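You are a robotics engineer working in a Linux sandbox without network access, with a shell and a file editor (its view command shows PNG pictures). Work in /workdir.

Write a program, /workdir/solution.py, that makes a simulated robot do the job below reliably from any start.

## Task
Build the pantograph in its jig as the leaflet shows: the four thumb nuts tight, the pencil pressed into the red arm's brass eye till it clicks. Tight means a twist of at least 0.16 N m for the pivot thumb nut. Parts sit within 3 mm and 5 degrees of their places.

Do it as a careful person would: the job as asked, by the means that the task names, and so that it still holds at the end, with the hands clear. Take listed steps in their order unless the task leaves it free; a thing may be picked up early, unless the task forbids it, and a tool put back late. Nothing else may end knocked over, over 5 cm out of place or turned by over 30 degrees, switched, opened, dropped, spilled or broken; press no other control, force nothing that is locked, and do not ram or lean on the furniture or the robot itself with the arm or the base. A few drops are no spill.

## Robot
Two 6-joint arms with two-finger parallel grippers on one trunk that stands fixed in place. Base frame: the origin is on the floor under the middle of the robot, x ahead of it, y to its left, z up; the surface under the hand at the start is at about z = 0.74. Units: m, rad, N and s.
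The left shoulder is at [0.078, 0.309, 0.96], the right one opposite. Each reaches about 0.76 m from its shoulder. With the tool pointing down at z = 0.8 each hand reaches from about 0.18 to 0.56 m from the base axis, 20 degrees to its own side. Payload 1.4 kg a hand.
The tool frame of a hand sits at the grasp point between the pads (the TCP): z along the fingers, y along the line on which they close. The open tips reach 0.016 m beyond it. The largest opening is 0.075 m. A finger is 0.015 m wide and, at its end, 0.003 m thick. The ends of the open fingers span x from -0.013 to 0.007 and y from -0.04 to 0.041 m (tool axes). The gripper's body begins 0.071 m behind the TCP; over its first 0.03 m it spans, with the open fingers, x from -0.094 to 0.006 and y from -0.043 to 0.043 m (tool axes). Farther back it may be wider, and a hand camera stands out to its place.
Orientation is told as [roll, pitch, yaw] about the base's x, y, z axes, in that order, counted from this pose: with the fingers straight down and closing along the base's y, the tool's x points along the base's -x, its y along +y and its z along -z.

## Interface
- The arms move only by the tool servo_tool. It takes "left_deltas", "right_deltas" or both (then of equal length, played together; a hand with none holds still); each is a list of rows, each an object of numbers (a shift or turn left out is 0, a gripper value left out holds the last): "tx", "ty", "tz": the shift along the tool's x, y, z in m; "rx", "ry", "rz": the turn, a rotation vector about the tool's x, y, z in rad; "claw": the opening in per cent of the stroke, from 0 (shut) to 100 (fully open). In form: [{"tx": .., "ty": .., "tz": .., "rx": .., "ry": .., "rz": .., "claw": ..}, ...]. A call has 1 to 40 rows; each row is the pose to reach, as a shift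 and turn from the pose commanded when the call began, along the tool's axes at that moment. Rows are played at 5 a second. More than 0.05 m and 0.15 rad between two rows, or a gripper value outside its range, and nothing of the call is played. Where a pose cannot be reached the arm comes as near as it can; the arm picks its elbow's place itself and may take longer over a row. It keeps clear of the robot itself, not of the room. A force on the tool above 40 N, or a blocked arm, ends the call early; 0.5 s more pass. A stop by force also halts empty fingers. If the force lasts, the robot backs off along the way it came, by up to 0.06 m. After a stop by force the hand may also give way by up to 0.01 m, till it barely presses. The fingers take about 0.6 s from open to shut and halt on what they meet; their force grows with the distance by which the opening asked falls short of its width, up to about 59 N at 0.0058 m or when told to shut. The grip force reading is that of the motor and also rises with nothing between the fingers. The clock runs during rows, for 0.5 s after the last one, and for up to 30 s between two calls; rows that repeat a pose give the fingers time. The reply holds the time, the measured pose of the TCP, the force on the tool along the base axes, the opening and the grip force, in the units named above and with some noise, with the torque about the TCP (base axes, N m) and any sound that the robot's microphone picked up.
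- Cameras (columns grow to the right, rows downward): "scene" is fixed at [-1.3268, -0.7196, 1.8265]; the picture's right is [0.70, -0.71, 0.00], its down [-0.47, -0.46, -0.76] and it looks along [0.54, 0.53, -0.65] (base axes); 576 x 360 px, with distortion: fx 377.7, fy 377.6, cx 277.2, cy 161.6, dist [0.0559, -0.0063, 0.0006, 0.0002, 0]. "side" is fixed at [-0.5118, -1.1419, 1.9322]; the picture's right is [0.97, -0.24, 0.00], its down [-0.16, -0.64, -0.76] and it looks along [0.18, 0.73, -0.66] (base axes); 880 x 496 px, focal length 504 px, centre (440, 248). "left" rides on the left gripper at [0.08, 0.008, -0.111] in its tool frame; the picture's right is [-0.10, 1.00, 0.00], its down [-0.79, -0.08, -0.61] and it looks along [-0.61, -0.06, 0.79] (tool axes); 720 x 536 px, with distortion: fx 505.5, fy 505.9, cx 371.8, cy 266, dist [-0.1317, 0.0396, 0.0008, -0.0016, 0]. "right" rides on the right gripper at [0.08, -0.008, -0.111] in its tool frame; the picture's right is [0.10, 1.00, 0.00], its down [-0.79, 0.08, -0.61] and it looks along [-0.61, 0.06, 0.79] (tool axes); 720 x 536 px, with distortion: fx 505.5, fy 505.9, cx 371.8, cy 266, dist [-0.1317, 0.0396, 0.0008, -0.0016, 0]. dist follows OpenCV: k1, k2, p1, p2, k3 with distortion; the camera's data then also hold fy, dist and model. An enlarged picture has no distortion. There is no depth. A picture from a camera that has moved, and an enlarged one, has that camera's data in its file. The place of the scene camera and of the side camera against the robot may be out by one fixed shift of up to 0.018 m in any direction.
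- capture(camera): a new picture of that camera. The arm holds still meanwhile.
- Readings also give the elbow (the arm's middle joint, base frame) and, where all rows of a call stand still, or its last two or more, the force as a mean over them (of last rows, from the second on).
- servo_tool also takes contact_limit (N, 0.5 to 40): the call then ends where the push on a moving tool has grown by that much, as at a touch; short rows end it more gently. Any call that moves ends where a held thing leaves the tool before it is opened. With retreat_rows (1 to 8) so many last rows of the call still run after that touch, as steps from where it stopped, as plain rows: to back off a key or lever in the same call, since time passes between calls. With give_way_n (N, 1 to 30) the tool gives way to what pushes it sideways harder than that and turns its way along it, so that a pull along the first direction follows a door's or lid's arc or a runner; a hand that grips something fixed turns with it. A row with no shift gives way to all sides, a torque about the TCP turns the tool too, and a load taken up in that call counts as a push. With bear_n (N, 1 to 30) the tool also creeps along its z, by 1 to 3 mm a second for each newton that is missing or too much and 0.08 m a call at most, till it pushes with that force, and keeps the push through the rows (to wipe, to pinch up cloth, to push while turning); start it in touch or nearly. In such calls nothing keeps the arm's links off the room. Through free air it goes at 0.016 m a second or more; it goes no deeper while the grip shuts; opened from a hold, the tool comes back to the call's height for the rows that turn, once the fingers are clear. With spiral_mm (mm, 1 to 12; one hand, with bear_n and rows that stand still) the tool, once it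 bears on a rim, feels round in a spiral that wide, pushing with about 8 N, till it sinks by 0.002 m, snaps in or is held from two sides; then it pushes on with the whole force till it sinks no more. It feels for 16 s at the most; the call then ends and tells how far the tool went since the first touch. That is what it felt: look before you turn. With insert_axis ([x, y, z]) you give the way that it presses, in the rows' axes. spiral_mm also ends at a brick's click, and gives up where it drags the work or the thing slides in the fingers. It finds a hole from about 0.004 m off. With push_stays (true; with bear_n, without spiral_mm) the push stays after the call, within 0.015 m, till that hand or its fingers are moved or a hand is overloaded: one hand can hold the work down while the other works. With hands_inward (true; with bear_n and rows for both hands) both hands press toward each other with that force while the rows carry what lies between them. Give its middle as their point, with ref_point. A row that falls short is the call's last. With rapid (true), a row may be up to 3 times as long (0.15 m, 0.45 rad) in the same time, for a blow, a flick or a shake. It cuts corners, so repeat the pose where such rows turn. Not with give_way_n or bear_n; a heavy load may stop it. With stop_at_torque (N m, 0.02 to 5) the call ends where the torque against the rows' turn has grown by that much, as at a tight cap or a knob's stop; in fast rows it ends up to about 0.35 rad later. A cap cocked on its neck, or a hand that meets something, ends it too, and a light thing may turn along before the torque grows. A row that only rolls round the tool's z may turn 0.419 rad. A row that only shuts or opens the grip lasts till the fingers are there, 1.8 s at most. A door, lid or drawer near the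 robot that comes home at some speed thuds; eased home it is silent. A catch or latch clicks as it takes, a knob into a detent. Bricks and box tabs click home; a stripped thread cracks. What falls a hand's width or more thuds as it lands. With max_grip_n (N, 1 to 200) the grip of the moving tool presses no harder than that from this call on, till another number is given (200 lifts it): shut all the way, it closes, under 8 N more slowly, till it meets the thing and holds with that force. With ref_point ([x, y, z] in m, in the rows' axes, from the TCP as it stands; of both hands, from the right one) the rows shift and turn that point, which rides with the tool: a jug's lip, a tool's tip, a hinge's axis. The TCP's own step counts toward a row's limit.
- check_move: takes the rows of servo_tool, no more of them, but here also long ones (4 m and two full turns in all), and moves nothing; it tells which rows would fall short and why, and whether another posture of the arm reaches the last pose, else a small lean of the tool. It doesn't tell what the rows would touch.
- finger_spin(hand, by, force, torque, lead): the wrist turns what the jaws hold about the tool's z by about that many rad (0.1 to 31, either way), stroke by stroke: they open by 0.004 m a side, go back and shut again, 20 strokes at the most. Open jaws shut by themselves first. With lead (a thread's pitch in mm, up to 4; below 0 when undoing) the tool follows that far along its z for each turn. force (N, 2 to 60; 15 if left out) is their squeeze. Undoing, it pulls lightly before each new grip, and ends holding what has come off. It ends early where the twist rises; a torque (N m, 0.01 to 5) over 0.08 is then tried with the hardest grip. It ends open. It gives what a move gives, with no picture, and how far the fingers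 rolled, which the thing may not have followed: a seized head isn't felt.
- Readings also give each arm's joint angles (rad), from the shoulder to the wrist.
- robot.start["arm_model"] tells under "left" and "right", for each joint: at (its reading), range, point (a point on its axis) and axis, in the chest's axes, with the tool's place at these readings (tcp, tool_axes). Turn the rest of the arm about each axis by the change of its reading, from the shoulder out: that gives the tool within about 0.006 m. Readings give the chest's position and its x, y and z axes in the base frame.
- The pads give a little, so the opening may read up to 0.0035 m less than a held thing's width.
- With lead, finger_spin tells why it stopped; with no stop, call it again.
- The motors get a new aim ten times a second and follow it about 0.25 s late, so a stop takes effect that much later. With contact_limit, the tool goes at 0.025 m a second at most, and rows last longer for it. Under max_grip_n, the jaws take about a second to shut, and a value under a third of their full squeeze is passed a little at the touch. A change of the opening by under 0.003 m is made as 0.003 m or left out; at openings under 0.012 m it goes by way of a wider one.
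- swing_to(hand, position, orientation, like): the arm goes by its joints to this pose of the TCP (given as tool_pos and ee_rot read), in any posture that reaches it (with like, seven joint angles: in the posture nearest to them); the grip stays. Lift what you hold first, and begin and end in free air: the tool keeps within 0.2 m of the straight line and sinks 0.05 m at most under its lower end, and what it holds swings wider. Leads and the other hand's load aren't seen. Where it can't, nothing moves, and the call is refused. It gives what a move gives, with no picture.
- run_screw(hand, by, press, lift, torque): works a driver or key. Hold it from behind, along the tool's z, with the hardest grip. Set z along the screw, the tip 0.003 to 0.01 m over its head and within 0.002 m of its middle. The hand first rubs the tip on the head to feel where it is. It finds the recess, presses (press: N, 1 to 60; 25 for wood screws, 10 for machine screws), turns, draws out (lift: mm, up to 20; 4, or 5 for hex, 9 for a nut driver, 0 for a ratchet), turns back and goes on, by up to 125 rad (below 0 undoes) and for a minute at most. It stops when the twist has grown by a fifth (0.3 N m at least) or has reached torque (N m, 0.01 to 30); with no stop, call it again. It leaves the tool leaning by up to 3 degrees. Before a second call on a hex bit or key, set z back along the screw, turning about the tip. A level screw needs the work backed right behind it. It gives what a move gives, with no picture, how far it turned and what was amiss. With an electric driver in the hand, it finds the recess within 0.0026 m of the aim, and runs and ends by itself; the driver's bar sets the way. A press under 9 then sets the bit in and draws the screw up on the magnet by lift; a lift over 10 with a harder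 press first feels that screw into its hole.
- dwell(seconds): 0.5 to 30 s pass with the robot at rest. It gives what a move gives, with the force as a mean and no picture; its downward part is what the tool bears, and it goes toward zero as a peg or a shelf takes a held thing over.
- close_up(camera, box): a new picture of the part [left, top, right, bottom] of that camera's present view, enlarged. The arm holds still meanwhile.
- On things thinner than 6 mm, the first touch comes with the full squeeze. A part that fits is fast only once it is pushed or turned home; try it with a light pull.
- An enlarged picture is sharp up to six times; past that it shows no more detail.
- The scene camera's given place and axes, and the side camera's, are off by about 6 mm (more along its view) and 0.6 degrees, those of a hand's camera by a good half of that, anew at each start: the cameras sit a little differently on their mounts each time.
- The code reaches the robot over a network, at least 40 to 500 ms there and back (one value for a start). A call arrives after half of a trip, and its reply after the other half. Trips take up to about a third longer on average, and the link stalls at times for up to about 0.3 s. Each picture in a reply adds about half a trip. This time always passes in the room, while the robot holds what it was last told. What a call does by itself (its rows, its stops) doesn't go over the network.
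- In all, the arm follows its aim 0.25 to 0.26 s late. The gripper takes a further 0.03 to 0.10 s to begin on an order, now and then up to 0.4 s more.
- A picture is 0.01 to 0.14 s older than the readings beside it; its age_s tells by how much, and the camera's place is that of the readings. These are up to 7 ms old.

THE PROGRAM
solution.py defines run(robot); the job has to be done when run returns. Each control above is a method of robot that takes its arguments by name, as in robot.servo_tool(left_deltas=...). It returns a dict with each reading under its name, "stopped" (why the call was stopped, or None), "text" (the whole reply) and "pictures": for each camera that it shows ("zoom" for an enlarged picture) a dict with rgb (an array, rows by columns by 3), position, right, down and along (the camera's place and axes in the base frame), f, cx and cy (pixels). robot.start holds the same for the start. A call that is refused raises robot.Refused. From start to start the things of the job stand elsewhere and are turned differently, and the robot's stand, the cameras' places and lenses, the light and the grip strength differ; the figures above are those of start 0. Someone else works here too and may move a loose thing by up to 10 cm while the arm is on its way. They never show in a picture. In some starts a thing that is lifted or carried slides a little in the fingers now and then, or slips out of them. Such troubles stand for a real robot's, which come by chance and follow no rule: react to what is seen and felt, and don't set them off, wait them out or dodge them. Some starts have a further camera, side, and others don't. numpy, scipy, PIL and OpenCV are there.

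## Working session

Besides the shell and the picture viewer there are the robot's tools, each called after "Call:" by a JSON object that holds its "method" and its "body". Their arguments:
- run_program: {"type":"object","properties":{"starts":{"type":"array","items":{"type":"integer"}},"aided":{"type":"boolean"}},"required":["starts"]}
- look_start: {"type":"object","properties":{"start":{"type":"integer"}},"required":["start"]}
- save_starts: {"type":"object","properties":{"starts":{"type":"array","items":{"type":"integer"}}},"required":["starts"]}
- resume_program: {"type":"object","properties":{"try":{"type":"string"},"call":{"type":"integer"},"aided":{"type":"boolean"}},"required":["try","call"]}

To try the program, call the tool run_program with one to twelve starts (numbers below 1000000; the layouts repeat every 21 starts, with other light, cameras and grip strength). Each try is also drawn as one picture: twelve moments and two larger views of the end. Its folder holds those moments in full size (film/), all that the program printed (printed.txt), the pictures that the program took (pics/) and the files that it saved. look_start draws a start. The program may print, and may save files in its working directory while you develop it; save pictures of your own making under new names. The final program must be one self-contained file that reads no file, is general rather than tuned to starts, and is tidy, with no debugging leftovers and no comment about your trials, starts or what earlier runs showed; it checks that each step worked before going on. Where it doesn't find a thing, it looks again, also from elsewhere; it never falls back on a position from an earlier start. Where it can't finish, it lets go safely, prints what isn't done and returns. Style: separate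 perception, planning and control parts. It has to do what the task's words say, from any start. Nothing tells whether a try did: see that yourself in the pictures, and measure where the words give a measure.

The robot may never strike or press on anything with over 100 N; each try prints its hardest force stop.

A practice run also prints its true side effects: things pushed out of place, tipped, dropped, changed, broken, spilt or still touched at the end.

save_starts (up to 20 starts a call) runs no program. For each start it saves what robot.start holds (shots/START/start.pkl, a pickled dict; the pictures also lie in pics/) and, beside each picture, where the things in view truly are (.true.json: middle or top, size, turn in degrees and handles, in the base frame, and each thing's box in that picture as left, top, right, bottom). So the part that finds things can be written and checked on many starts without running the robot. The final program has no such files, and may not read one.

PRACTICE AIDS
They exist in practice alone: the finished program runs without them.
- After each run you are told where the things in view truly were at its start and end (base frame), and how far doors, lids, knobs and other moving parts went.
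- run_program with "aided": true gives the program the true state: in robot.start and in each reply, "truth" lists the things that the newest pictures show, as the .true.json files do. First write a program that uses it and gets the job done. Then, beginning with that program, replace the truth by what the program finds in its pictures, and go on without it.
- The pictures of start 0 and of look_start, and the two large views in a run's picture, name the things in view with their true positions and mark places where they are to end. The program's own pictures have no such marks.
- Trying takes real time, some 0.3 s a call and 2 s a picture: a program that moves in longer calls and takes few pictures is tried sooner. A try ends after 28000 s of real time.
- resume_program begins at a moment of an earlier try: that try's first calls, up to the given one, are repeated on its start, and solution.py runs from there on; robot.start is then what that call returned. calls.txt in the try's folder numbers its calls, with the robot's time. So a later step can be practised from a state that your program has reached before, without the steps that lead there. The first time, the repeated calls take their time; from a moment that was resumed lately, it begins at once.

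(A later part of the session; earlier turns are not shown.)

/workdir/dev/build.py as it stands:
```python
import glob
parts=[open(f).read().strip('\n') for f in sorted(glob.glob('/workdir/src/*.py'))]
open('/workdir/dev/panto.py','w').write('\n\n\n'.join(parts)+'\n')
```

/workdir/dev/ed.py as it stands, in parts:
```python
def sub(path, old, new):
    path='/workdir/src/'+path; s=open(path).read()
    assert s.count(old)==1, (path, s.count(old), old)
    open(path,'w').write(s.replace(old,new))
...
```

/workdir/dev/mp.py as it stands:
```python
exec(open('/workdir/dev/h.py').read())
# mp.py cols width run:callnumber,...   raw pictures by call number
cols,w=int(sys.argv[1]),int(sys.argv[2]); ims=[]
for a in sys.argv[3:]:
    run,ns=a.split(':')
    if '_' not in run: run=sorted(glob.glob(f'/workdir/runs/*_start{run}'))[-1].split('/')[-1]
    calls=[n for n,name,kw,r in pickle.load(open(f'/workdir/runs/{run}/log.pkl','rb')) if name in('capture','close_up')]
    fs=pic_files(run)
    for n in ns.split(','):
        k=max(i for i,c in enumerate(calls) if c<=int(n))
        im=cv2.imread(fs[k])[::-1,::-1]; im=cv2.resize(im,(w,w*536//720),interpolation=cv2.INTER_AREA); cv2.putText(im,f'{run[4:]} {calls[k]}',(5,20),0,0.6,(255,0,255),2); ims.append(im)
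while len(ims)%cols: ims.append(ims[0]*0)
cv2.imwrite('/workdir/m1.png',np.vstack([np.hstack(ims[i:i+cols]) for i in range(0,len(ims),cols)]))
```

```bash
cd /workdir; cat src/90_job.py; cat dev/h.py
```

```text
# ----------------------------------------------------------------------------
# The job: the leaflet's steps, each one checked, and what is done when one goes wrong
# ----------------------------------------------------------------------------

MOST_FAILURES = 10
SEATED_WITHIN = 0.002


def kinds_for(step):
    return ("pencil in stand", "pencil") if step.kind == "pencil" else (step.kind,)


class Job(Fitter):
    def __init__(self, robot):
        super().__init__(robot)
        self.setbacks = (Trouble, robot.Refused)
        self.ready, self.done, self.failures = False, set(), Counter()
        self.last_place = None

    def choose(self, step):
        """The loose part that is best taken for a step, and its first move, if it can be grasped."""
        def enough():
            return self.scene.loose(*kinds_for(step))

        if not enough() and self.last_place is not None:
            self.seek(kinds_like(step.kind), self.last_place, enough)
        if not enough():
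            self.survey(self.arms, kinds_like(step.kind), enough)
        if not enough():
            raise Trouble(f"no {step.kind} is found")
        options = [(thing, plan_move(self.scene, self.arms, thing, self.scene.jig @ step.place)) for thing in enough()]
        thing, move = min(options, key=lambda option: (option[1].cost if option[1] else 2 * AWKWARD) - 12 * min(option[0].score, 0.7))
        if thing.kind not in BARS and (move is None or move.strain > AWKWARD):
            pinch = plan_pinch(self.scene, self.arms, thing)
            if pinch and (move is None or pinch.strain < move.strain):
                move = pinch
        return thing, move

    def find(self, step):
        """Chooses a part, and makes sure by a close look that it lies where it is thought to."""
        checked = []
        for _ in range(8):
            thing, move = self.choose(step)
            self.last_place = thing.middle
            if thing in checked:
                return thing, move
            if move:
                checked += [thing] + self.inspect(move.arm, thing, thing.pose @ move.grasp.tool)
            else:
                checked += [thing] + self.inspect(self.nearest_arm(thing.middle), thing)
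        raise Trouble(f"no {step.kind} is found")

    def fetch(self, step):
        """Brings a part over its place, by way of the jig where it has to be taken anew."""
        for _ in range(6):
            thing, move = self.find(step)
            if move is None:
                self.scene.doubt(thing)
                break
            self.pick(thing, move)
            if move.goal is None:
                self.set_down(move.arm)
                continue
            self.carry(move.arm, move.goal)
            if move.final:
                return move
            self.lay_down(move.arm, move.goal)
            self.let_go(move.arm)
        raise Trouble(f"the {step.kind} cannot be brought to its place")

    def height_in_place(self, arm, thing, step):
        """How far a thing stands above its place, or None if it is not seen there from any of three sides."""
        place = nearest_alike(thing.kind, self.scene.jig @ step.place, thing.pose)
        middle = apply(place, thing.shape.middle)
        for turn in (None, 0.4, -0.4):
            if turn is None:
                picture = self.look(arm)
            else:
                yaws = heading(middle - arm.chain.shoulder) + turn + np.linspace(-0.2, 0.2, 3)
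                picture = self.go_and_look(arm, middle, 0.3 if thing.kind in BARS else 0.2, yaws)
            if picture is None:
                continue
            if thing.kind not in BARS:
                picture = self.look_closely(arm, picture, middle, 4300)
            fit = self.scene.measure_seated(picture, thing, place)
            off = apply(fit.pose, thing.shape.middle) - middle
            if fit.support > 0.55 and fit.count > 20 and norm(off[:2]) < 0.003:
                thing.pose = shifted(place, Z * off[2])
                return off[2]
        return None

    def confirm(self, arm, thing, step):
        """Makes sure by sight that a thing sits in its place. An arm that hangs on its studs is pressed down."""
        height = self.height_in_place(arm, thing, step)
        if thing.kind in BARS and height is not None and height > SEATED_WITHIN:
            for stud in step.studs:
                spot = apply(inv(thing.pose), apply(self.scene.jig, SEAT[stud]))[0]
                arm = self.press(apply(thing.pose, (spot - np.copysign(0.03, spot), 0, ARM_THICKNESS)))
            height = self.height_in_place(arm, thing, step)
        if height is None or height > SEATED_WITHIN + 0.001:
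            thing.seat = None
            raise Trouble(f"the {thing.kind} does not sit in its place")
        thing.pose, thing.seat = shifted(thing.pose, -Z * height), step.name

    def perform(self, step):
        {"pencil": self.fit_pencil, "thumb nut": self.fit_nut, "joint": self.bed_down}.get(step.kind, self.fit_part)(step)
        self.done.add(step.name)

    def place(self, step):
        """Puts a part in its place, unless it is there already. Tells the part, and a hand that is near it."""
        thing = self.scene.seated(step.name)
        if thing:
            return thing, self.nearest_arm(thing.middle)
        move = self.fetch(step)
        thing = move.arm.held
        if step.studs:
            self.thread(move.arm, move.goal, step.studs)
        else:
            self.plug(move.arm, move.goal)
        thing.seat = step.name
        self.let_go(move.arm)
        return thing, move.arm

    def fit_part(self, step):
        thing, arm = self.place(step)
        self.confirm(arm, thing, step)

    def fit_nut(self, step):
        """A nut is lifted again only if it is seen perched on the stud's tip, as it may have caught the thread."""
        nut, arm = self.place(step)
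        height = self.height_in_place(arm, nut, step)
        if height is None:
            self.scene.doubt(nut)
        elif height > THREAD_LENGTH + 0.0035:
            nut.seat = None
            raise Trouble("the nut is not on its stud")
        arm = self.tighten(nut, self.scene.jig @ step.place)
        if not self.is_down(arm, nut, step) and not self.is_down(self.press_nut(nut), nut, step):
            raise Trouble("the nut is not down on the arms")

    def is_down(self, arm, nut, step):
        height = self.height_in_place(arm, nut, step)
        return height is not None and height < SEATED_WITHIN + 0.0005

    def press_nut(self, nut):
        return self.press(apply(nut.pose, Z * NUT_HEIGHT))

    def fit_pencil(self, step):
        """A pencil that already stands in the eye is not lifted again, as the whole frame might come with it."""
        pencil = self.scene.seated(step.name)
        if pencil:
            move = plan_move(self.scene, self.arms, pencil, pencil.pose)
            if move is None:
                raise Trouble("no hand can press the pencil")
            self.take_hold(pencil, move)
        else:
            move = self.fetch(step)
            pencil = move.arm.held
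            self.enter_eye(move.arm, move.goal)
        pencil.seat = step.name
        if not self.press_home(move.arm, move.goal):
            self.confirm(move.arm, pencil, step)
            raise Trouble("the pencil does not click in")

    def bed_down(self, step):
        """The pencil's push levers the frame up, so each joint is pressed back into its socket."""
        nut_step = next(other for other in NUT_STEPS if other.studs == step.studs)
        nut = self.scene.seated(nut_step.name)
        if not self.is_down(self.press_nut(nut), nut, nut_step):
            raise Trouble("the joint does not go down in its socket")

    def regroup(self, step):
        """After a setback: gets the hands empty and clear, and finds what has fallen."""
        for arm in self.arms:
            if arm.parked:
                continue
            arm.troubles.append(arm.pose)
            if arm.held is None:
                arm.move(shifted(arm.pose, Z * HOVER), 0.012, opening=arm.opening + FINGER_ROOM, fingers_first=True)
            elif arm.held.seat:
                self.let_go(arm)
            elif arm.empty:
                self.recover_fallen(arm, step)
            else:
                self.set_down(arm)

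    def recover_fallen(self, arm, step):
        thing, arm.held = arm.held, None
        self.scene.things.remove(thing)
        self.last_place = thing.middle * (1, 1, 0) + Z * TABLE
        arm.move(shifted(arm.pose, Z * 0.03), opening=STROKE)
        near = norm(apply(self.scene.jig @ step.place, thing.shape.middle) - apply(thing.pose, thing.shape.middle)) < 0.06
        if near and self.height_in_place(arm, thing, step) is not None:
            thing.seat = step.name
            self.scene.things.append(thing)
            return
        count = len(self.scene.loose(thing.kind))
        self.seek(kinds_like(thing.kind), self.last_place, lambda: len(self.scene.loose(thing.kind)) > count)

    def set_down(self, arm):
        arm.move(shifted(arm.pose, Z * 0.03), 0.008)
        goal = plan_set_down(self.scene, arm)
        if goal is None:
            goal = arm.taken_at
        self.carry(arm, goal)
        self.lay_down(arm, goal)
        self.let_go(arm)

    def next_step(self):
        """The step of the leaflet's first unfinished picture that has failed least."""
        for group in LEAFLET:
            steps = [step for step in group if step.name not in self.done]
            if steps:
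                return min(steps, key=lambda step: self.failures[step.name] // 2)
        return None

    def build(self):
        upset = None
        while (step := self.next_step()) and self.failures[step.name] < MOST_FAILURES:
            try:
                if upset:
                    self.regroup(upset)
                    upset = None
                if not self.ready:
                    self.prepare()
                    self.ready = True
                self.perform(step)
            except self.setbacks as setback:
                print(f"{step.name}: {setback}")
                self.failures[step.name] += 1
                upset = step

    def withdraw(self):
        for arm in self.arms:
            for action in (self.set_down, self.park) if arm.held else (self.park,):
                try:
                    action(arm)
                except self.setbacks as setback:
                    print(f"withdrawing the {arm.name} arm: {setback}")


def run(robot):
    job = Job(robot)
    job.build()
    job.withdraw()
    undone = [step.name for group in LEAFLET for step in group if step.name not in job.done]
    print("Not done: " + ", ".join(undone) if undone else "The pantograph is built.")
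import sys; sys.path.insert(0,'/workdir/dev')
sys.dont_write_bytecode=True
import panto
from panto import *
import traceback
exec(open('/workdir/dev/dbg.py').read())
class Spy:
    def __init__(s,robot,n=0):
        s.r=robot; s.n=n; s.npic=0; s.start=robot.start; s.Refused=robot.Refused; s.log=[]; s.clock=0; s.truth=robot.start.get('truth')
    def __getattr__(s,name):
        if name.startswith('__'): raise AttributeError(name)
        f=getattr(s.r,name)
        def call(**kw):
            r=f(**kw); s.n+=1; s.npic+=name in('capture','close_up')
            s.clock=r.get('clock',s.clock); s.truth=r.get('truth',s.truth)
            s.log.append((s.n,name,kw,{k:v for k,v in r.items() if k!='pictures'}))
            return r
        return call
def checkpoint(w,label):
    spy=w.arms[0].robot
    for a in w.arms: a.robot=None
    pickle.dump((spy.n,w),open(f'ck_{label}.pkl','wb'))
    for a in w.arms: a.robot=spy
    print(f'[ck {label} call {spy.n} t={spy.clock:.0f}]')
def restore(robot,path):
    n,w=pickle.load(open(path,'rb'))
    spy=Spy(robot,n)
    for a in w.arms: a.robot=spy; a.__dict__.setdefault('clicked',False); a.__dict__.setdefault('in_step',True)
    return spy,w
def savelog(spy): pickle.dump(spy.log,open('log.pkl','wb'))
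def mm(v): return np.round(np.array(v)*1000,1)
def describe(T):
    return f'{mm(T[:3,3])} yaw {np.degrees(heading(T[:3,0])):.0f} tilt {np.degrees(np.arccos(np.clip(T[2,2],-1,1))):.1f}'
def tooldesc(T):
    return f'{mm(T[:3,3])} lean {np.degrees(np.arccos(np.clip(-T[2,2],-1,1))):.0f} yaw {np.degrees(heading(T[:3,1]))-90:.0f}'
def seat_pose(S,name): return S.jig@pose(SEAT[name]-Z*JIG_THICKNESS)
def near_truth(spy,kind,p):
    ts=[t for t in (spy.truth or []) if kind in t['name']]
    return min(ts,key=lambda t:norm(np.array(t['centre'])-p)) if ts else None
def tr(spy,kind,p):
    t=near_truth(spy,kind,p)
    return t and (t['centre'],t['yaw'],t['tilt'],t['foot_top_z'])
def extra(r):
    return ' | '.join(l for l in r['text'].split('\n') if not any(l.startswith(k) for k in('left_','right_','chest','clock','right joints','left joints','stops so far')))
def choose(w,kind,goal):
    ms=[(plan_move(w.scene,w.arms,t,goal),t) for t in w.scene.loose(kind)]
    ms=[x for x in ms if x[0]]
    return min(ms,key=lambda x:x[0].cost)
def say(step,t,m):
    print(step.name,m.arm.name,'final' if m.final else 'RELAY',round(m.cost,1),m.grasp.width,tooldesc(t.pose@m.grasp.tool),'->',tooldesc(m.goal@m.grasp.tool))
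def heldpic(arm):
    tp=tool_picture(arm,arm.last_picture); return draw(tp,[(shown(tp,arm.held.shape,arm.hold),(0,0,255))])
def seenpic(w,arm,t):
    p=w.scene.view(arm,arm.last_picture); return draw(p,[(shown(p,t.shape,t.pose),(0,0,255))])
def small(ims,n,name,k=0.5): montage([cv2.resize(i,None,fx=k,fy=k,interpolation=cv2.INTER_AREA) for i in ims],n,name)
def get(w,step,ims):
    for k in range(3):
        try: return get1(w,step,ims)
        except Trouble as e:
            print('TROUBLE',e)
            for a in w.arms:
                if not a.parked: a.move(shifted(a.pose,Z*0.04))
def get1(w,step,ims):
    goal=w.scene.jig@step.place
    while True:
        m,t=choose(w,step.kind,goal); w.inspect(m.arm,t,t.pose@m.grasp.tool)
        m,t=choose(w,step.kind,goal); say(step,t,m); arm=m.arm
        ex=w.examine
        def spyex(arm,t):
            try: ex(arm,t)
            finally: ims.append(seenpic(w,arm,t)); print(' seen',describe(t.pose))
        w.examine=spyex
        try: w.pick(t,m)
        finally: del w.examine
        fit=w.carry(arm,m.goal,0.04); ims.append(heldpic(arm))
        print(' held',arm.opening,round(fit.support,2),fit.count,mm(to_twist(arm.hold@m.grasp.tool)))
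        if m.final: return m,t
        w.lay_down(arm,m.goal); w.let_go(arm)
def trace(w,spy):
    """Prints what the skills do."""
    import functools
    def wrapm(cls,name,after):
        f=getattr(cls,name)
        if hasattr(f,'orig'): f=f.orig
        def g(self,*a,**k):
            r=f(self,*a,**k); after(self,r,*a); return r
        g.orig=f; setattr(cls,name,g)
    def pre(): return f'[{spy.n} {spy.clock:.0f}s]'
    wrapm(Worker,'check_hold',lambda s,fit,arm:print(pre(),'  hold',round(fit.support,2),fit.count,mm(to_twist(arm.hold@arm.grasp.tool)),arm.opening))
    def worked(arm,r,stages,point,*a):
        T=arm.load; print(pre(),'  work',mm(apply(inv(w.scene.jig),apply(T,point))),'tilt',round(np.degrees(np.arccos(np.clip(T[2,2],-1,1))),1),spy.log[-1][3][arm.name+'_contact_force'],extra(spy.log[-1][3]))
    wrapm(Arm,'work',worked)
    def ran(arm,r,*a):
        kw=spy.log[-1][2]; rep=spy.log[-1][3]
        if kw.get('max_grip_n')==TURNING_GRIP: print(pre(),'  stroke',arm.twist,arm.opening,rep[arm.name+'_contact_force'],extra(rep))
        elif extra(rep): print(pre(),'  note',extra(rep))
    wrapm(Arm,'run',ran)
def short(T): return f'{np.round(T[:3,3]*1000).astype(int)} L{np.degrees(np.arccos(np.clip(-T[2,2],-1,1))):.0f} y{np.degrees(wrap(heading(T[:3,1])-np.pi/2)):.0f}'
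def watch(job,spy,pics=True):
    """Logs what the job does, saves checkpoints and overlay pictures."""
    def pre(): return f'[{spy.n} {spy.clock:.0f}s]'
    def wrapm(cls,name,before=None,after=None):
        f=getattr(cls,name); f=getattr(f,'orig',f)
        def g(self,*a,**k):
            if before: before(self,*a)
            r=f(self,*a,**k)
            if after: after(self,r,*a)
            return r
        g.orig=f; setattr(cls,name,g)
    def wrapf(name,after):
        f=getattr(panto,name); f=getattr(f,'orig',f)
        def g(*a,**k):
            r=f(*a,**k); after(r,*a); return r
        g.orig=f; setattr(panto,name,g)
    os.makedirs('o',exist_ok=True)
    def save(tag,im): cv2.imwrite(f'o/{spy.n:04d}_{tag}.jpg',im)
    def ck(self,step):
        sb=self.setbacks; self.setbacks=None
        checkpoint(self,f'{spy.n}'); self.setbacks=sb
        print(pre(),'STEP',step.name,flush=True); savelog(spy)
    wrapm(Job,'perform',ck)
    wrapm(Job,'regroup',lambda s,step:print(pre(),'REGROUP',[(a.name,a.held and a.held.kind,a.opening) for a in s.arms if not a.parked]))
    wrapm(Worker,'prepare',None,lambda s,r:print(pre(),'prepared',describe(s.scene.jig),[(t.kind[:8],round(t.score,2),*np.round(t.middle[:2]*100).astype(int).tolist()) for t in s.scene.things]))
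    wrapm(Worker,'survey',lambda s,*a:print(pre(),'survey'))
    wrapm(Worker,'seek',lambda s,k,p,e:print(pre(),'seek',mm(p)))
    wrapm(Worker,'inspect',None,lambda s,r,arm,t,*a:None if t in r else print(pre(),' inspect: not seen',t.kind,mm(t.middle),t in s.scene.things))
    wrapm(Worker,'pick',lambda s,t,m:print(pre(),' pick',t.kind,round(t.score,2),m.arm.name,'final' if m.final else 'RELAY',round(m.cost,1),m.grasp.width,'rough'*m.grasp.rough,short(t.pose@m.grasp.tool),'->',m.goal is not None and short(m.goal@m.grasp.tool),'lying'*int(t.pose[2,2]<0.9)))
    wrapm(Worker,'press',lambda s,p,*a:print(pre(),' press',mm(apply(inv(s.scene.jig),p))))
    def measured(s,fit,pic,mat,t):
        if fit is None: print(pre(),'  measure hidden'); save('meas',draw(pic,[(shown(pic,t.shape,t.pose),(0,0,255))])); return
        print(pre(),'  measure',t.kind,round(fit.support,2),fit.count,mm(fit.pose[:3,3]-t.pose[:3,3]),describe(fit.pose))
        save('meas',draw(pic,[(shown(pic,t.shape,fit.pose),(0,0,255))]))
    wrapm(Scene,'measure',None,measured)
    def seated(s,fit,pic,t,T):
        print(pre(),'  seated',t.kind,round(fit.support,2),fit.count,mm(apply(fit.pose,t.shape.middle)-apply(T,t.shape.middle)))
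        save('seat',draw(pic,[(shown(pic,t.shape,fit.pose),(0,0,255))]))
    wrapm(Scene,'measure_seated',None,seated)
    def held(fit,arm,data):
        d=to_twist(fit.pose@arm.grasp.tool)
        print(pre(),'  hold',round(fit.support,2),fit.count,mm(d[:3]),np.round(np.degrees(d[3:]),1),arm.opening)
        tp=tool_picture(arm,data); save('hold',draw(tp,[(shown(tp,arm.held.shape,fit.pose),(0,0,255))]))
    wrapf('locate_held',held)
    def worked(arm,r,stages,point,*a):
        T=arm.load; print(pre(),'  work',mm(apply(inv(job.scene.jig),apply(T,point))),'tilt',round(np.degrees(np.arccos(np.clip(T[2,2],-1,1))),1),spy.log[-1][3][arm.name+'_contact_force'],extra(spy.log[-1][3]))
    wrapm(Arm,'work',None,worked)
    strokes=[]
    def ran(arm,r,*a):
        rep=spy.log[-1][3]
        if extra(rep): print(pre(),'  note',extra(rep)[:200])
    wrapm(Arm,'run',None,ran)
    wrapf('plan_strokes',lambda p,*a:(strokes.clear(),print(pre(),' strokes',p and (p.arm.name,np.round(np.degrees(p[2:]))))))
    tw=getattr(Fitter.twist,'orig',Fitter.twist)
    def twist(arm,stroke,pad):
        n=len(spy.log); r=tw(arm,stroke,pad); rep=spy.log[n][3]
        strokes.append(f"{rep[arm.name+'_ft_torque'][2]:.2f}"+(f'!{np.linalg.norm(stroke-arm.q,axis=1).argmin()}/{len(stroke)}' if r else ''))
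        if r and extra(rep).count('|'): print(pre(),'  note',extra(rep)[:250])
        return r
    twist.orig=tw; Fitter.twist=staticmethod(twist)
    tg=getattr(Fitter.tighten,'orig',Fitter.tighten)
    def tighten(s,*a):
        try: return tg(s,*a)
        finally: print(pre(),'  twists',' '.join(strokes))
    tighten.orig=tg; Fitter.tighten=tighten
def dump_cases(job,spy):
    """Saves the state at each perception call, to be run again offline."""
    import zlib
    os.makedirs('cases',exist_ok=True)
    def put(tag,pic,**kw):
        saved=[(a.robot,a.last_picture) for a in job.arms]; sb=job.setbacks; job.setbacks=None
        for a in job.arms: a.robot=a.last_picture=None
        d=dict(kw,job=job,n=spy.n,npic=spy.npic,tag=tag,pose=pic and pic.pose,hidden=pic and pic.hidden)
        open(f'cases/{spy.n:04d}_{tag}.z','wb').write(zlib.compress(pickle.dumps(d),1))
        for a,(r,l) in zip(job.arms,saved): a.robot,a.last_picture=r,l
        job.setbacks=sb
    def hook(cls,name,f):
        g=getattr(cls,name)
        def h(*a,**k): f(*a,**k); return g(*a,**k)
        h.orig=getattr(g,'orig',g); setattr(cls,name,h)
    hook(Scene,'search',lambda s,arm,pic,kinds,*a,**k:put('search',pic,arm=arm,kinds=tuple(kinds),caller=sys._getframe(2).f_code.co_name))
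    hook(Scene,'measure',lambda s,pic,mat,t:put('measure',pic,thing=t,T=t.pose))
    hook(Scene,'measure_seated',lambda s,pic,t,T,*a,**k:put('seated',pic,thing=t,T=T))
    hook(panto,'locate_held',lambda arm,data:put('held',None,arm=arm))
def case(run,n,tag=''):
    import zlib,types
    f=n if isinstance(n,str) else glob.glob(f'/workdir/runs/{run}/cases/{n:04d}_{tag}*.z')[0]
    c=types.SimpleNamespace(**pickle.loads(zlib.decompress(open(f,'rb').read())))
    c.run=run; c.data=load_pic(pic_files(run)[c.npic-1]); c.scene=c.job.scene
    if c.pose is not None: c.pic=Picture(c.data,c.pose); c.pic.hidden=c.hidden
    return c
def pic_files(run): return sorted((f for f in glob.glob(f'/workdir/runs/{run}/pics/*.png') if not os.path.basename(f).startswith('000_')),key=lambda f:int(os.path.basename(f).split('_')[0]))
def load_pic(f):
    d=json.load(open(f[:-4]+'.json')); d['rgb']=cv2.imread(f)[...,::-1].copy(); return d
def play(robot,path=None,until=None,most=None):
    if most: panto.MOST_FAILURES=most
    if path:
        spy,job=restore(robot,path); job.setbacks=(Trouble,robot.Refused)
    else:
        spy=Spy(robot); job=Job(spy)
    watch(job,spy); dump_cases(job,spy)
    if until:
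        ns=Job.next_step
        Job.next_step=lambda s:None if until in s.done else ns(s)
    try:
        job.build(); job.withdraw()
    except Exception:
        traceback.print_exc(file=sys.stdout)
    savelog(spy)
    out=sys.stdout
    print(' '*6000+'RESULT',f'{spy.clock:.0f}s',dict(job.failures),'undone',[s.name for g in LEAFLET for s in g if s.name not in job.done])
```

```bash
cd /workdir; ls dev; cat dev/ed.py; cat dev/dbg.py | head -60; cat dev/p2.py; ls runs | tail -30
```

```text
an1.py
an2.py
an3.py
b1.py
b2.py
base0.py
body.pkl
build.py
c1.py
c2.py
c3.py
c4.py
c5.py
cal1.pkl
cal1.py
cal2.py
cal3.py
cal4.py
cal5.py
d1.py
d2.py
d3.py
dbg.py
dims.py
ed.py
f1.py
f2.py
f3.py
f4.py
feas.py
geo.py
h.py
j1.py
j2.py
j3.py
jig1.pkl
jigfit0.py
jigfit1.py
k0.py
k1.py
kin0.py
lay.py
lg.py
lib.py
m1.py
mo.py
mp.py
n1.py
n2.py
p1.py
p2.py
panto.py
pd.py
pl
plugs.py
q1.py
q2.py
replay.py
rp.py
rp2.py
s1.py
stiff.py
survey.pkl
t1.py
t2.py
t3.py
t4.py
t5.py
t6.py
t7.py
t8.py
v043
v1.py
world.py
x_nuts.py
def sub(path, old, new):
    path='/workdir/src/'+path; s=open(path).read()
    assert s.count(old)==1, (path, s.count(old), old)
    open(path,'w').write(s.replace(old,new))
def cut(path, first, last, new):
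    """Replaces from the text first up to (not including) the text last; None is the end."""
    path='/workdir/src/'+path; s=open(path).read()
    assert s.count(first)==1, (path, s.count(first), first)
    a=s.index(first); b=len(s) if last is None else s.index(last,a+1)
    open(path,'w').write(s[:a]+new+s[b:])
import pickle, json, glob, time, sys, os
np.set_printoptions(precision=1,suppress=True,linewidth=170)
def draw(pic,items,name=None,k=1,mask=True,crop=None):
    im=pic.rgb[...,::-1].copy()
    if mask:
        c,_=cv2.findContours(pic.hidden,cv2.RETR_LIST,cv2.CHAIN_APPROX_NONE); cv2.drawContours(im,c,-1,(255,0,255),1)
    im=cv2.resize(im,None,fx=k,fy=k,interpolation=cv2.INTER_CUBIC)
    for pts,col in items:
        for u,v in (pic.project(pts)+.5)*k-.5:
            if abs(u)<9000 and abs(v)<9000: cv2.circle(im,(int(u*16),int(v*16)),16,col,-1,cv2.LINE_AA,4)
    if crop is not None:
        u,v=(pic.project(crop[0])*k).astype(int); w=crop[1]; im=np.pad(im,((w,w),(w,w),(0,0))); u=np.clip(u,0,im.shape[1]-2*w); v=np.clip(v,0,im.shape[0]-2*w); im=im[v:v+2*w,u:u+2*w]
    im=im[::-1,::-1].copy()
    if name: cv2.imwrite(name,im)
    return im
def shown(pic,shape,T): return apply(T,shape.edges(apply(inv(T),pic.eye)).point)
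def montage(ims,n,name):
    h=max(i.shape[0] for i in ims); w=max(i.shape[1] for i in ims)
    ims=[np.pad(i,((0,h-i.shape[0]),(0,w-i.shape[1]),(0,0))) for i in ims]
    while len(ims)%n: ims.append(ims[0]*0)
    cv2.imwrite(name,np.vstack([np.hstack(ims[i:i+n]) for i in range(0,len(ims),n)]))
def truth(s):
    seen=[]
    for f in glob.glob(f'/workdir/shots/{s}/pics/*.true.json'):
        for x in json.load(open(f))['things']:
            if not any(x['centre']==y['centre'] and x['name']==y['name'] for y in seen): seen.append(x)
    return seen
exec(open('/workdir/dev/h.py').read())
import time
for run in sys.argv[1:]:
    f=sorted(glob.glob(f'/workdir/runs/{run}/ck_*.pkl'),key=lambda f:int(f.split('_')[-1][:-4]))[0]
    n,job=pickle.load(open(f,'rb')); S=job.scene
    for t in S.things:
        steps=[s for g in LEAFLET for s in g if t.kind in kinds_for(s)]
        if not steps or t.kind in BARS or min(norm((t.middle-a.chain.shoulder)[:2]) for a in job.arms)<0.56 and t.pose[2,2]>0.9: continue
        t0=time.time(); m=plan_move(S,job.arms,t,S.jig@steps[0].place); t1=time.time()
        txt=f'{run[4:]} {t.kind[:6]} {t.score:.2f} {np.round(t.middle[:2]*100)} r{min(norm((t.middle-a.chain.shoulder)[:2]) for a in job.arms):.3f} '+('up' if t.pose[2,2]>0.9 else f'ly{np.degrees(heading(t.pose[:3,2])):.0f}')
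        txt+=' | '+(f'{m.arm.name[0]} {"F" if m.final else "R"} {m.cost:.1f} s{m.strain:.1f} w{m.grasp.width} {short(t.pose@m.grasp.tool)}' if m else 'None')+f' {t1-t0:.1f}s'
        if m is None or m.strain>6:
            p=plan_pinch(S,job.arms,t)
            txt+=' | pinch '+(f'{p.arm.name[0]} s{p.strain:.1f} w{p.grasp.width:.3f} {short(t.pose@p.grasp.tool)} tilt {(t.pose@p.grasp.tool)[2,1]:.2f}' if p else 'None')+f' {time.time()-t1:.1f}s'
        print(txt,flush=True)
040_start1
041_start1
042_start1
043_start0
043_start1
043_start10
043_start11
043_start2
043_start3
043_start4
043_start5
043_start6
043_start7
043_start8
043_start9
044_start7
045_start7
046_start1
047_start33
047_start34
047_start35
047_start36
047_start37
047_start38
047_start39
047_start40
047_start41
047_start44
047_start46
047_start48
```

```bash
cd /workdir; for s in 44 46 48; do echo == $s; grep -v '^\[ck' runs/047_start$s/printed.txt | cut -c1-220 | tail -32; done
```

```text
== 44
[67 173s] prepared [401.3 136.8 760. ] yaw -6 tilt 0.0 [('post hol', np.float64(0.61), 54, -21), ('pencil i', np.float64(0.74), 46, -32), ('anchor b', np.float64(0.82), 37, -28), ('tracer p', np.float64(0.68), 40, -20), 
[67 173s] STEP far
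[70 181s]  pick pivot post 0.72 left final 4.9 0.006  [ 571 -130  789] L54 y-62 -> [611 117 793] L54 y-36 
[73 191s]   measure pivot post 0.79 84 [-1.2 -3.4 -1.3] [ 572.2 -136.9  738.6] yaw 60 tilt 0.1
[84 205s]   hold 0.8 85 [ 2.4 -0.4  1.6] [0.3 1.  0.4] 0.004
[87 208s]   hold 0.78 85 [ 2.2 -0.1  1.9] [0.7 1.4 0.2] 0.004
[91 217s]   work [205.4   7.5  -9.6] tilt 0.3 [-3.0, 1.0, 6.3] 
[94 221s]   seated pivot post 0.74 50 [ 0.2  0.2 -0.2]
[94 221s] STEP left
[99 233s]  pick pivot post 0.59 left final 5.3 0.006  [633 -82 789] L58 y-44 -> [514 217 793] L58 y-21 
[104 250s]   measure pivot post 0.72 58 [ 1.9 -0.5 -0.8] [637.6 -85.1 739.1] yaw 60 tilt 0.2
[113 263s]   hold 0.75 84 [ 5.9 -0.2  0.9] [0.5 1.1 0.1] 0.0043
[116 265s]   hold 0.63 84 [ 5.9 -0.2  0.7] [0.5 1.4 0.2] 0.0043
[119 275s]   work [ 96.3  98.9 -10.2] tilt 0.5 [-2.9, 0.6, 7.8] 
[122 278s]   seated pivot post 0.91 43 [0.1 0.6 0.5]
[122 278s] STEP right
right: the pivot post cannot be brought to its place
[127 290s] REGROUP [('right', None, 0.075)]
[128 296s] STEP right
[131 300s]  inspect: not seen pivot post [ 743.3 -104.2  758.9] True
right: the pivot post cannot be brought to its place
[131 300s] REGROUP [('right', None, 0.075)]
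[132 306s] STEP right
[135 310s]  inspect: not seen pivot post [766.9 -95.8 759.1] False
[135 310s] seek [766.9 -95.8 759.1]
right: the pivot post cannot be brought to its place
[140 320s] REGROUP [('right', None, 0.075)]
[141 326s] STEP right
[144 330s]  inspect: not seen pivot post [ 743.9 -103.5  758.9] False
[144 330s] seek [ 743.9 -103.5  758.9]
right: the pivot post cannot be brought to its place
                                                                                                                                                                                                                            
== 46
Traceback (most recent call last):
  File "<string>", line 204, in play
  File "/workdir/dev/panto.py", line 2466, in build
    self.perform(step)
    ~~~~~~~~~~~~^^^^^^
  File "<string>", line 106, in g
  File "/workdir/dev/panto.py", line 2345, in perform
    {"pencil": self.fit_pencil, "thumb nut": self.fit_nut, "joint": self.bed_down}.get(step.kind, self.fit_part)(step)
    ~~~~~~~~~~~~~~~~~~~~~~~~~~~~~~~~~~~~~~~~~~~~~~~~~~~~~~~~~~~~~~~~~~~~~~~~~~~~~~~~~~~~~~~~~~~~~~~~~~~~~~~~~~~~^^^^^^
  File "/workdir/dev/panto.py", line 2364, in fit_part
    thing, arm = self.place(step)
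                 ~~~~~~~~~~^^^^^^
  File "/workdir/dev/panto.py", line 2353, in place
    move = self.fetch(step)
  File "/workdir/dev/panto.py", line 2301, in fetch
    self.set_down(move.arm)
    ~~~~~~~~~~~~~^^^^^^^^^^
  File "/workdir/dev/panto.py", line 2446, in set_down
    self.let_go(arm)
    ~~~~~~~~~~~^^^^^
  File "/workdir/dev/panto.py", line 2081, in let_go
    arm.grip(arm.grasp.width + FINGER_ROOM)
    ~~~~~~~~^^^^^^^^^^^^^^^^^^^^^^^^^^^^^^^
  File "/workdir/dev/panto.py", line 1868, in grip
    self.run([], opening, fingers_first=True, max_grip_n=force)
    ~~~~~~~~^^^^^^^^^^^^^^^^^^^^^^^^^^^^^^^^^^^^^^^^^^^^^^^^^^^
  File "<string>", line 106, in g
  File "/workdir/dev/panto.py", line 1800, in run
    pause = [self.q + self.lead(self.q, 0)] * 2 * (opening > self.opening)
            ~~~~~~~~~~~~~~~~~~~~~~~~~~~~~~~~~~~~^~~~~~~~~~~~~~~~~~~~~~~~~~
TypeError: can't multiply sequence by non-int of type 'numpy.bool'
                                                                                                                                                                                                                            
== 48
[93 191s]   seated pivot post 0.96 56 [ 0.1  0.1 -0.3]
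[93 191s] STEP left
[98 203s]  pick pivot post 0.66 right final 5.4 0.006  [707 -61 789] L57 y28 -> [541 118 793] L58 y34 
[101 210s]   measure pivot post 0.76 59 [ 2.5  1.7 -2.2] [711.1 -58.  737.7] yaw -2 tilt 0.2
[113 223s]   hold 0.75 85 [-6.1  0.   2.2] [-3.   0.8 -1.3] 0.0042
[116 225s]   hold 0.71 82 [-6.  -0.   1.8] [-2.6  1.  -1. ] 0.0042
[120 234s]   work [119.  102.3  -1.4] tilt 1.0 [-0.4, -0.9, 5.7] 
[124 238s]   hold 0.7 82 [-6.1  0.   2. ] [-2.8  1.3 -1.3] 0.0042
[127 245s]   work [ 96.  103.1  -1.8] tilt 0.2 [-5.3, -3.8, 9.1] 
[131 249s]   hold 0.7 82 [-5.5 -0.2  0.5] [-4.6  1.1 -2.5] 0.0042
[136 259s]   work [114.9  80.9  -9.8] tilt 0.4 [-1.4, -1.3, 7.3] 
[139 262s]   seated pivot post 0.77 44 [ 0.3 -0.5 -0. ]
[139 262s] STEP right
right: the pivot post cannot be brought to its place
[142 268s] REGROUP [('right', None, 0.0749)]
[143 276s] STEP right
[146 281s]  inspect: not seen pivot post [735.2 -20.4 748.8] False
[146 281s] seek [735.2 -20.4 748.8]
[152 292s] survey
right: the pivot post cannot be brought to its place
[171 338s] REGROUP [('left', None, 0.0749)]
[172 346s] STEP right
[175 351s]  inspect: not seen pivot post [735.7 -20.3 748.8] True
right: the pivot post cannot be brought to its place
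[175 351s] REGROUP [('left', None, 0.0749)]
[176 357s] STEP right
[179 363s]  inspect: not seen pivot post [735.7 -20.3 748.8] False
[179 363s] seek [735.7 -20.3 748.8]
[185 372s] survey
[206 422s]  inspect: not seen pivot post [735.5 -20.4 748.8] True
right: the pivot post cannot be brought to its place
                                                                                                                                                                                                                            
```

```bash
cd /workdir; python - <<'E'
import sys; sys.path.insert(0,'dev')
from ed import *
sub('70_arm.py',"* 2 * (opening > self.opening)","* (2 if opening > self.opening else 0)")
E
python dev/build.py; python dev/p2.py 047_start44 047_start46 047_start48 047_start39; cat dev/lay.py; cat dev/world.py | head -60
```

```text
start44 tracer 0.68 [ 40. -20.] r0.355 ly102 | l F 6.0 s0.9 w0.006 [ 393 -166  757] L45 y-78 0.2s
start44 pivot  0.61 [64. -8.] r0.615 up | l F 5.4 s1.7 w0.006 [633 -83 789] L57 y-34 0.1s
start44 thumb  0.77 [ 64. -29.] r0.584 up | r R 7.3 s1.0 w0.026 [ 640 -284  758] L42 y-15 0.6s
start44 pivot  0.72 [ 74. -10.] r0.711 up | None 0.1s | pinch None 1.0s
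start46 tracer 0.73 [ 75. -23.] r0.691 ly65 | None 0.1s | pinch r s6.3 w0.032 [ 740 -231  763] L50 y30 tilt -0.30 8.2s
start46 pivot  0.71 [ 72. -39.] r0.668 up | r F 4.6 s1.0 w0.006 [ 718 -389  789] L54 y0 0.1s
start46 thumb  0.76 [ 74. -44.] r0.693 up | r F 5.2 s2.3 w0.026 [ 733 -443  757] L55 y-1 0.1s
start46 anchor 0.81 [ 81. -27.] r0.751 up | None 0.1s | pinch None 2.9s
start48 thumb  0.68 [ 62. -38.] r0.565 up | r R 8.0 s1.3 w0.026 [ 616 -379  759] L19 y0 0.5s
start48 anchor 0.80 [ 76. -32.] r0.701 up | r F 5.5 s1.5 w0.006 [ 756 -326  786] L55 y11 0.1s
start48 pivot  0.49 [71. -6.] r0.691 up | r F 5.7 s1.7 w0.006 [705 -61 789] L58 y28 0.1s
start39 tracer 0.80 [ 61. -16.] r0.569 ly-74 | None 0.2s | pinch r s2.5 w0.028 [ 611 -164  762] L35 y66 tilt -0.00 22.8s
start39 pivot  0.66 [ 43. -19.] r0.384 ly-103 | r R 10.4 s0.9 w0.018 [ 427 -192  759] L3 y77 1.8s
start39 pivot  0.75 [ 68. -32.] r0.616 up | r F 4.2 s0.7 w0.006 [ 670 -316  790] L46 y-4 0.1s
start39 pivot  0.70 [69.  8.] r0.666 up | l F 3.9 s1.1 w0.018 [685  86 775] L50 y-7 0.1s
import json,pickle,numpy as np
for s in range(21):
    T={}
    import glob
    seen=[]
    for f in glob.glob(f'shots/{s}/pics/*.true.json'):
        for x in json.load(open(f))['things']:
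            if not any(x['centre']==y['centre'] and x['name']==y['name'] for y in seen): seen.append(x)
    g=lambda n:' '.join(f"({x['centre'][0]*100:.0f},{x['centre'][1]*100:.0f}"+(f" L{x['yaw']:.0f}" if x['tilt']>3 else '')+')' for x in seen if x['name']==n)
    a=[x for x in seen if x['name']=='anchor arm'][0]
    print(s,'P',g('pivot post'),'T',g('tracer post'),'A',g('anchor block'),'N',g('pivot thumb nut'),'pen',g('pantograph pencil'),'Y',g('anchor arm'),a['yaw'])
exec(open('/workdir/dev/h.py').read())
JIGS=[(.342,-.02),(.342,.03),(.392,.13),(.392,.08),(.442,-.02),(.342,-.02),(.442,.03),(.342,-.02),(.442,.13),(.342,-.02),(.392,.03),(.342,-.07),(.392,-.02),(.342,.23),(.392,.08),(.442,.13),(.392,.08),(.342,.33),(.392,.08),(.392,-.02),(.392,.03)]
NAMES={'pivot thumb nut':'thumb nut','pantograph pencil':'pencil in stand'}
def world(s,axis=0):
    n,w=pickle.load(open('/workdir/runs/021_start1/ck_prep.pkl','rb')); S=w.scene
    for a in w.arms: a.calibration=Calibration(a.chain,a.calibration.mount)
    S.jig=pose((*JIGS[s],0.76)); S.things=[Thing('post holder',pose((JIGS[s][0]+0.173,JIGS[s][1]-0.335,0.74),rz(np.pi/2)))]
    S.seen_white[:]=False
    for x in truth(s):
        k=NAMES.get(x['name'],x['name'])
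        if k not in STOCK or k=='post holder': continue
        R=rz(np.radians(x['yaw']+(axis if x['tilt']>45 else 0)))@ry(np.pi/2*(x['tilt']>45))
        mid=SHAPES['pencil' if k=='pencil in stand' else k].middle
        S.things.append(Thing(k,pose(np.array(x['centre'])-R@mid,R)))
    return w
```

```bash
cd /workdir; python dev/lay.py; for s in 44 46 48; do grep -n "prepared" runs/047_start$s/printed.txt | cut -c1-900; done
```

```text
0 P (66,-38) (45,-11 L30) (62,2) T (40,-34 L-14) A (29,-43) N (62,-25) (61,-31) (32,-31) (27,-16) pen (38,-45) Y (43,28) 168.0
1 P (66,-7) (40,-28) (64,-43) T (33,-35 L130) A (62,-21) N (37,-33) (30,-42) (51,-21) (73,-31) pen (46,-43) Y (41,33) 166.0
2 P (76,-7) (65,-7) (59,-12) T (42,-20 L96) A (40,-28) N (34,5) (68,-26) (35,-16) (34,-4) pen (49,-32) Y (47,42) 156.0
3 P (41,-38) (72,-29) (38,-33 L-22) T (44,-25 L122) A (33,14) N (43,-19) (42,-28) (35,-25) (62,-37) pen (48,-35) Y (44,36) 180.0
4 P (72,-39) (58,-26) (45,-27) T (75,-22 L-165) A (81,-27) N (74,-44) (45,-48) (49,-33) (37,-6) pen (43,-41) Y (56,26) 179.0
5 P (28,-41) (40,-29) (42,-33) T (54,-24 L91) A (35,-32) N (29,-33) (27,-7) (44,-47) (66,-29) pen (52,-47) Y (55,26) -166.0
6 P (70,-7) (74,-4 L62) (42,-25) T (63,-21 L74) A (74,-34) N (59,-38) (40,-43) (39,-19) (37,-31) pen (52,-40) Y (56,30) 180.0
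7 P (36,-39) (36,-30) (68,-27) T (69,-36 L-59) A (49,-45) N (30,-37) (31,-28) (61,-44) (40,-28) pen (42,-45) Y (39,28) 167.0
8 P (39,-13) (44,-24) (75,10) T (48,-27 L35) A (38,-1) N (71,-11) (75,-30) (40,-20) pen (60,-31) Y (47,42) 156.0
9 P (61,-38) (41,-36) (60,-27) T (63,-10 L140) A (68,-41) N (36,-33) (54,-27) (50,-45) (30,-29) pen (35,-42) Y (56,25) 176.0
10 P (78,-37) (52,-22) (42,-37) T (70,4 L-76) A (34,-30) N (67,-15) (37,-38) (34,-14) (35,-25) pen (42,-28) Y (52,32) -165.0
11 P (64,-31) (55,-30) (61,-35) T (40,-41 L107) A (38,-34) N (65,-11) (31,-42) (66,-46) (45,-31) pen (41,-52) Y (46,21) -165.0
12 P (77,-31) (38,-32) (48,-48) T (45,-42 L22) A (33,-4) N (74,-24) (33,-36) (36,-27) (36,-45) pen (43,-48) Y (47,27) 169.0
13 P (30,21) (32,-3) (44,-2) T (62,13 L130) A (29,3) N (27,-5) (37,-3) (50,-1) (64,-4) pen (40,-10) Y (49,49) 180.0
14 P (57,-17 L-6) (65,-6) (47,-30) T (45,-21 L-156) A (65,-35) N (40,-31) (32,-18) (46,-18) (44,-36) pen (57,-37) Y (46,37) 155.0
15 P (59,-32) (52,-12) (43,-22) T (51,-16 L-19) A (38,2) N (62,-12) (39,-14) (38,-32) (47,-16) pen (50,-26) Y (49,42) -158.0
16 P (70,-23) (37,-28) (45,-20) T (49,-33 L33) A (33,3) N (43,-35) (35,-37) (36,-23) (56,-34) pen (44,-28) Y (55,40) -151.0
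17 P (68,1) (63,38 L-85) (41,-10) T (29,10 L172) A (32,4) N (41,3) (45,8) (63,18) (52,-13) pen (33,-4) Y (39,63) -170.0
18 P (66,-33) (41,-20 L-7) (69,7) T (60,-18 L158) A (34,-3) N (38,-21) (42,-28) (50,-36) (47,-25) pen (56,-36) Y (50,38) 173.0
19 P (48,-29 L143) (38,-41) (44,-32) T (44,-27 L-165) A (76,-30) N (36,-29) (35,-16) (35,-37) (46,-29) pen (45,-41) Y (40,29) 156.0
20 P (57,-44) (66,-36) (36,-41) T (31,-31 L-28) A (64,-22) N (52,-41) (46,-28) (54,-20) (32,-9) pen (46,-40) Y (50,30) 180.0
2:[67 173s] prepared [401.3 136.8 760. ] yaw -6 tilt 0.0 [('post hol', np.float64(0.61), 54, -21), ('pencil i', np.float64(0.74), 46, -32), ('anchor b', np.float64(0.82), 37, -28), ('tracer p', np.float64(0.68), 40, -20), ('pivot po', np.float64(0.77), 57, -13), ('thumb nu', np.float64(0.78), 33, -15), ('thumb nu', np.float64(0.77), 33, -3), ('pivot po', np.float64(0.61), 64, -8), ('thumb nu', np.float64(0.77), 64, -29), ('pivot po', np.float64(0.72), 74, -10), ('thumb nu', np.float64(0.77), 34, 6), ('anchor a', 0.77, 50, 41), ('link arm', np.float64(0.78), 56, 52), ('link arm', 0.66, 52, 45), ('pencil a', 0.66, 54, 48)]
2:[33 73s] prepared [443.6 -19.7 760. ] yaw -0 tilt 0.0 [('post hol', np.float64(0.84), 62, -36), ('pencil i', np.float64(0.69), 43, -41), ('pivot po', np.float64(0.79), 45, -27), ('thumb nu', np.float64(0.75), 49, -33), ('thumb nu', np.float64(0.7), 45, -48), ('tracer p', np.float64(0.73), 75, -23), ('pivot po', np.float64(0.71), 72, -39), ('thumb nu', np.float64(0.76), 74, -44), ('anchor b', np.float64(0.81), 81, -27), ('pivot po', np.float64(0.74), 58, -26), ('thumb nu', np.float64(0.76), 37, -6), ('anchor a', 0.83, 57, 26), ('link arm', 0.67, 57, 38), ('link arm', 0.79, 57, 30), ('pencil a', 0.75, 57, 34)]
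2:[69 155s] prepared [442.5  23.6 760. ] yaw 4 tilt 0.0 [('post hol', np.float64(0.84), 64, -30), ('pivot po', np.float64(0.78), 44, -25), ('thumb nu', np.float64(0.83), 41, -20), ('thumb nu', np.float64(0.79), 43, -43), ('thumb nu', np.float64(0.68), 62, -38), ('anchor b', np.float64(0.8), 76, -32), ('anchor a', 0.9, 54, 30), ('link arm', 0.88, 53, 42), ('link arm', 0.88, 53, 34), ('pencil a', 0.9, 53, 38), ('pencil i', np.float64(0.75), 54, -39), ('thumb nu', np.float64(0.75), 40, -32), ('pivot po', np.float64(0.49), 71, -6)]
```

Call:
{"method": "look_start", "body": {"start": 48}}

```text
clock: 0.0
left_tool_pos: [0.2892, 0.4203, 0.9995]
left_ee_rot: [0.007, 0.018, 0.011]
left_contact_force: [0.0, 0.7, -0.1]
left_ft_torque: [0.0, -0.01, -0.02]
left_opening: 0.0749
left_finger_force: 0.0
left_joint angles: [-0.408, 0.115, 0.0, 1.63, 1.41, 1.583, -0.398]
left_elbow: [0.106, 0.3201, 1.2219]
right_tool_pos: [0.3422, -0.1956, 0.9672]
right_ee_rot: [0.012, 0.002, 0.009]
right_contact_force: [-0.3, 0.4, -0.1]
right_ft_torque: [0.03, -0.01, 0.02]
right_opening: 0.0749
right_finger_force: 0.1
right_joint angles: [0.305, 0.269, 0.0, 1.571, 1.3, 1.559, 0.295]
right_elbow: [0.1459, -0.273, 1.215]
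chest position: [0.0001, 0.0001, 0.96]
chest axes: [[1.0, -0.0002, 0.0], [0.0002, 1.0, 0.0], [0.0, 0.0, 1.0]]
pictures: runs/048_start48/pics/000_scene.png, runs/048_start48/pics/000_right.png, runs/048_start48/pics/000_left.png, runs/048_start48/pics/000_side.png
```

```bash
cd /workdir; ls runs/047_start48/ runs/047_start48/film; python - <<'E'
import cv2,glob
for s in (48,):
    im=cv2.imread(f'runs/048_start48/pics/000_side.png'); print(im.shape)
    cv2.imwrite('m1.png',cv2.resize(im[0:300,300:760],None,fx=3,fy=3,interpolation=cv2.INTER_CUBIC))
E
python dev/mp.py 2 720 48:142,146,175,179 ; cp m1.png m2.png; python - <<'E'
import cv2,glob
im=cv2.imread(f'/workdir/runs/048_start48/pics/000_side.png')
cv2.imwrite('/workdir/m1.png',cv2.resize(im[0:300,300:760],None,fx=3,fy=3,interpolation=cv2.INTER_CUBIC))
E
```

```text
runs/047_start48/:
calls.txt
cases
ck_139.pkl
ck_143.pkl
ck_172.pkl
ck_176.pkl
ck_69.pkl
ck_93.pkl
film
film.png
log.pkl
o
pics
printed.txt
solution.py

runs/047_start48/film:
00_0s.png
01_26s.png
02_46s.png
03_73s.png
04_97s.png
05_125s.png
06_155s.png
07_198s.png
08_236s.png
09_302s.png
10_365s.png
11_434s.png
(496, 880, 3)Traceback (most recent call last):
  File "/workdir/dev/mp.py", line 7, in <module>
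    calls=[n for n,name,kw,r in pickle.load(open(f'/workdir/runs/{run}/log.pkl','rb')) if name in('capture','close_up')]
                                            ~~~~^^^^^^^^^^^^^^^^^^^^^^^^^^^^^^^^^^^^^
FileNotFoundError: [Errno 2] No such file or directory: '/workdir/runs/048_start48/log.pkl'
```

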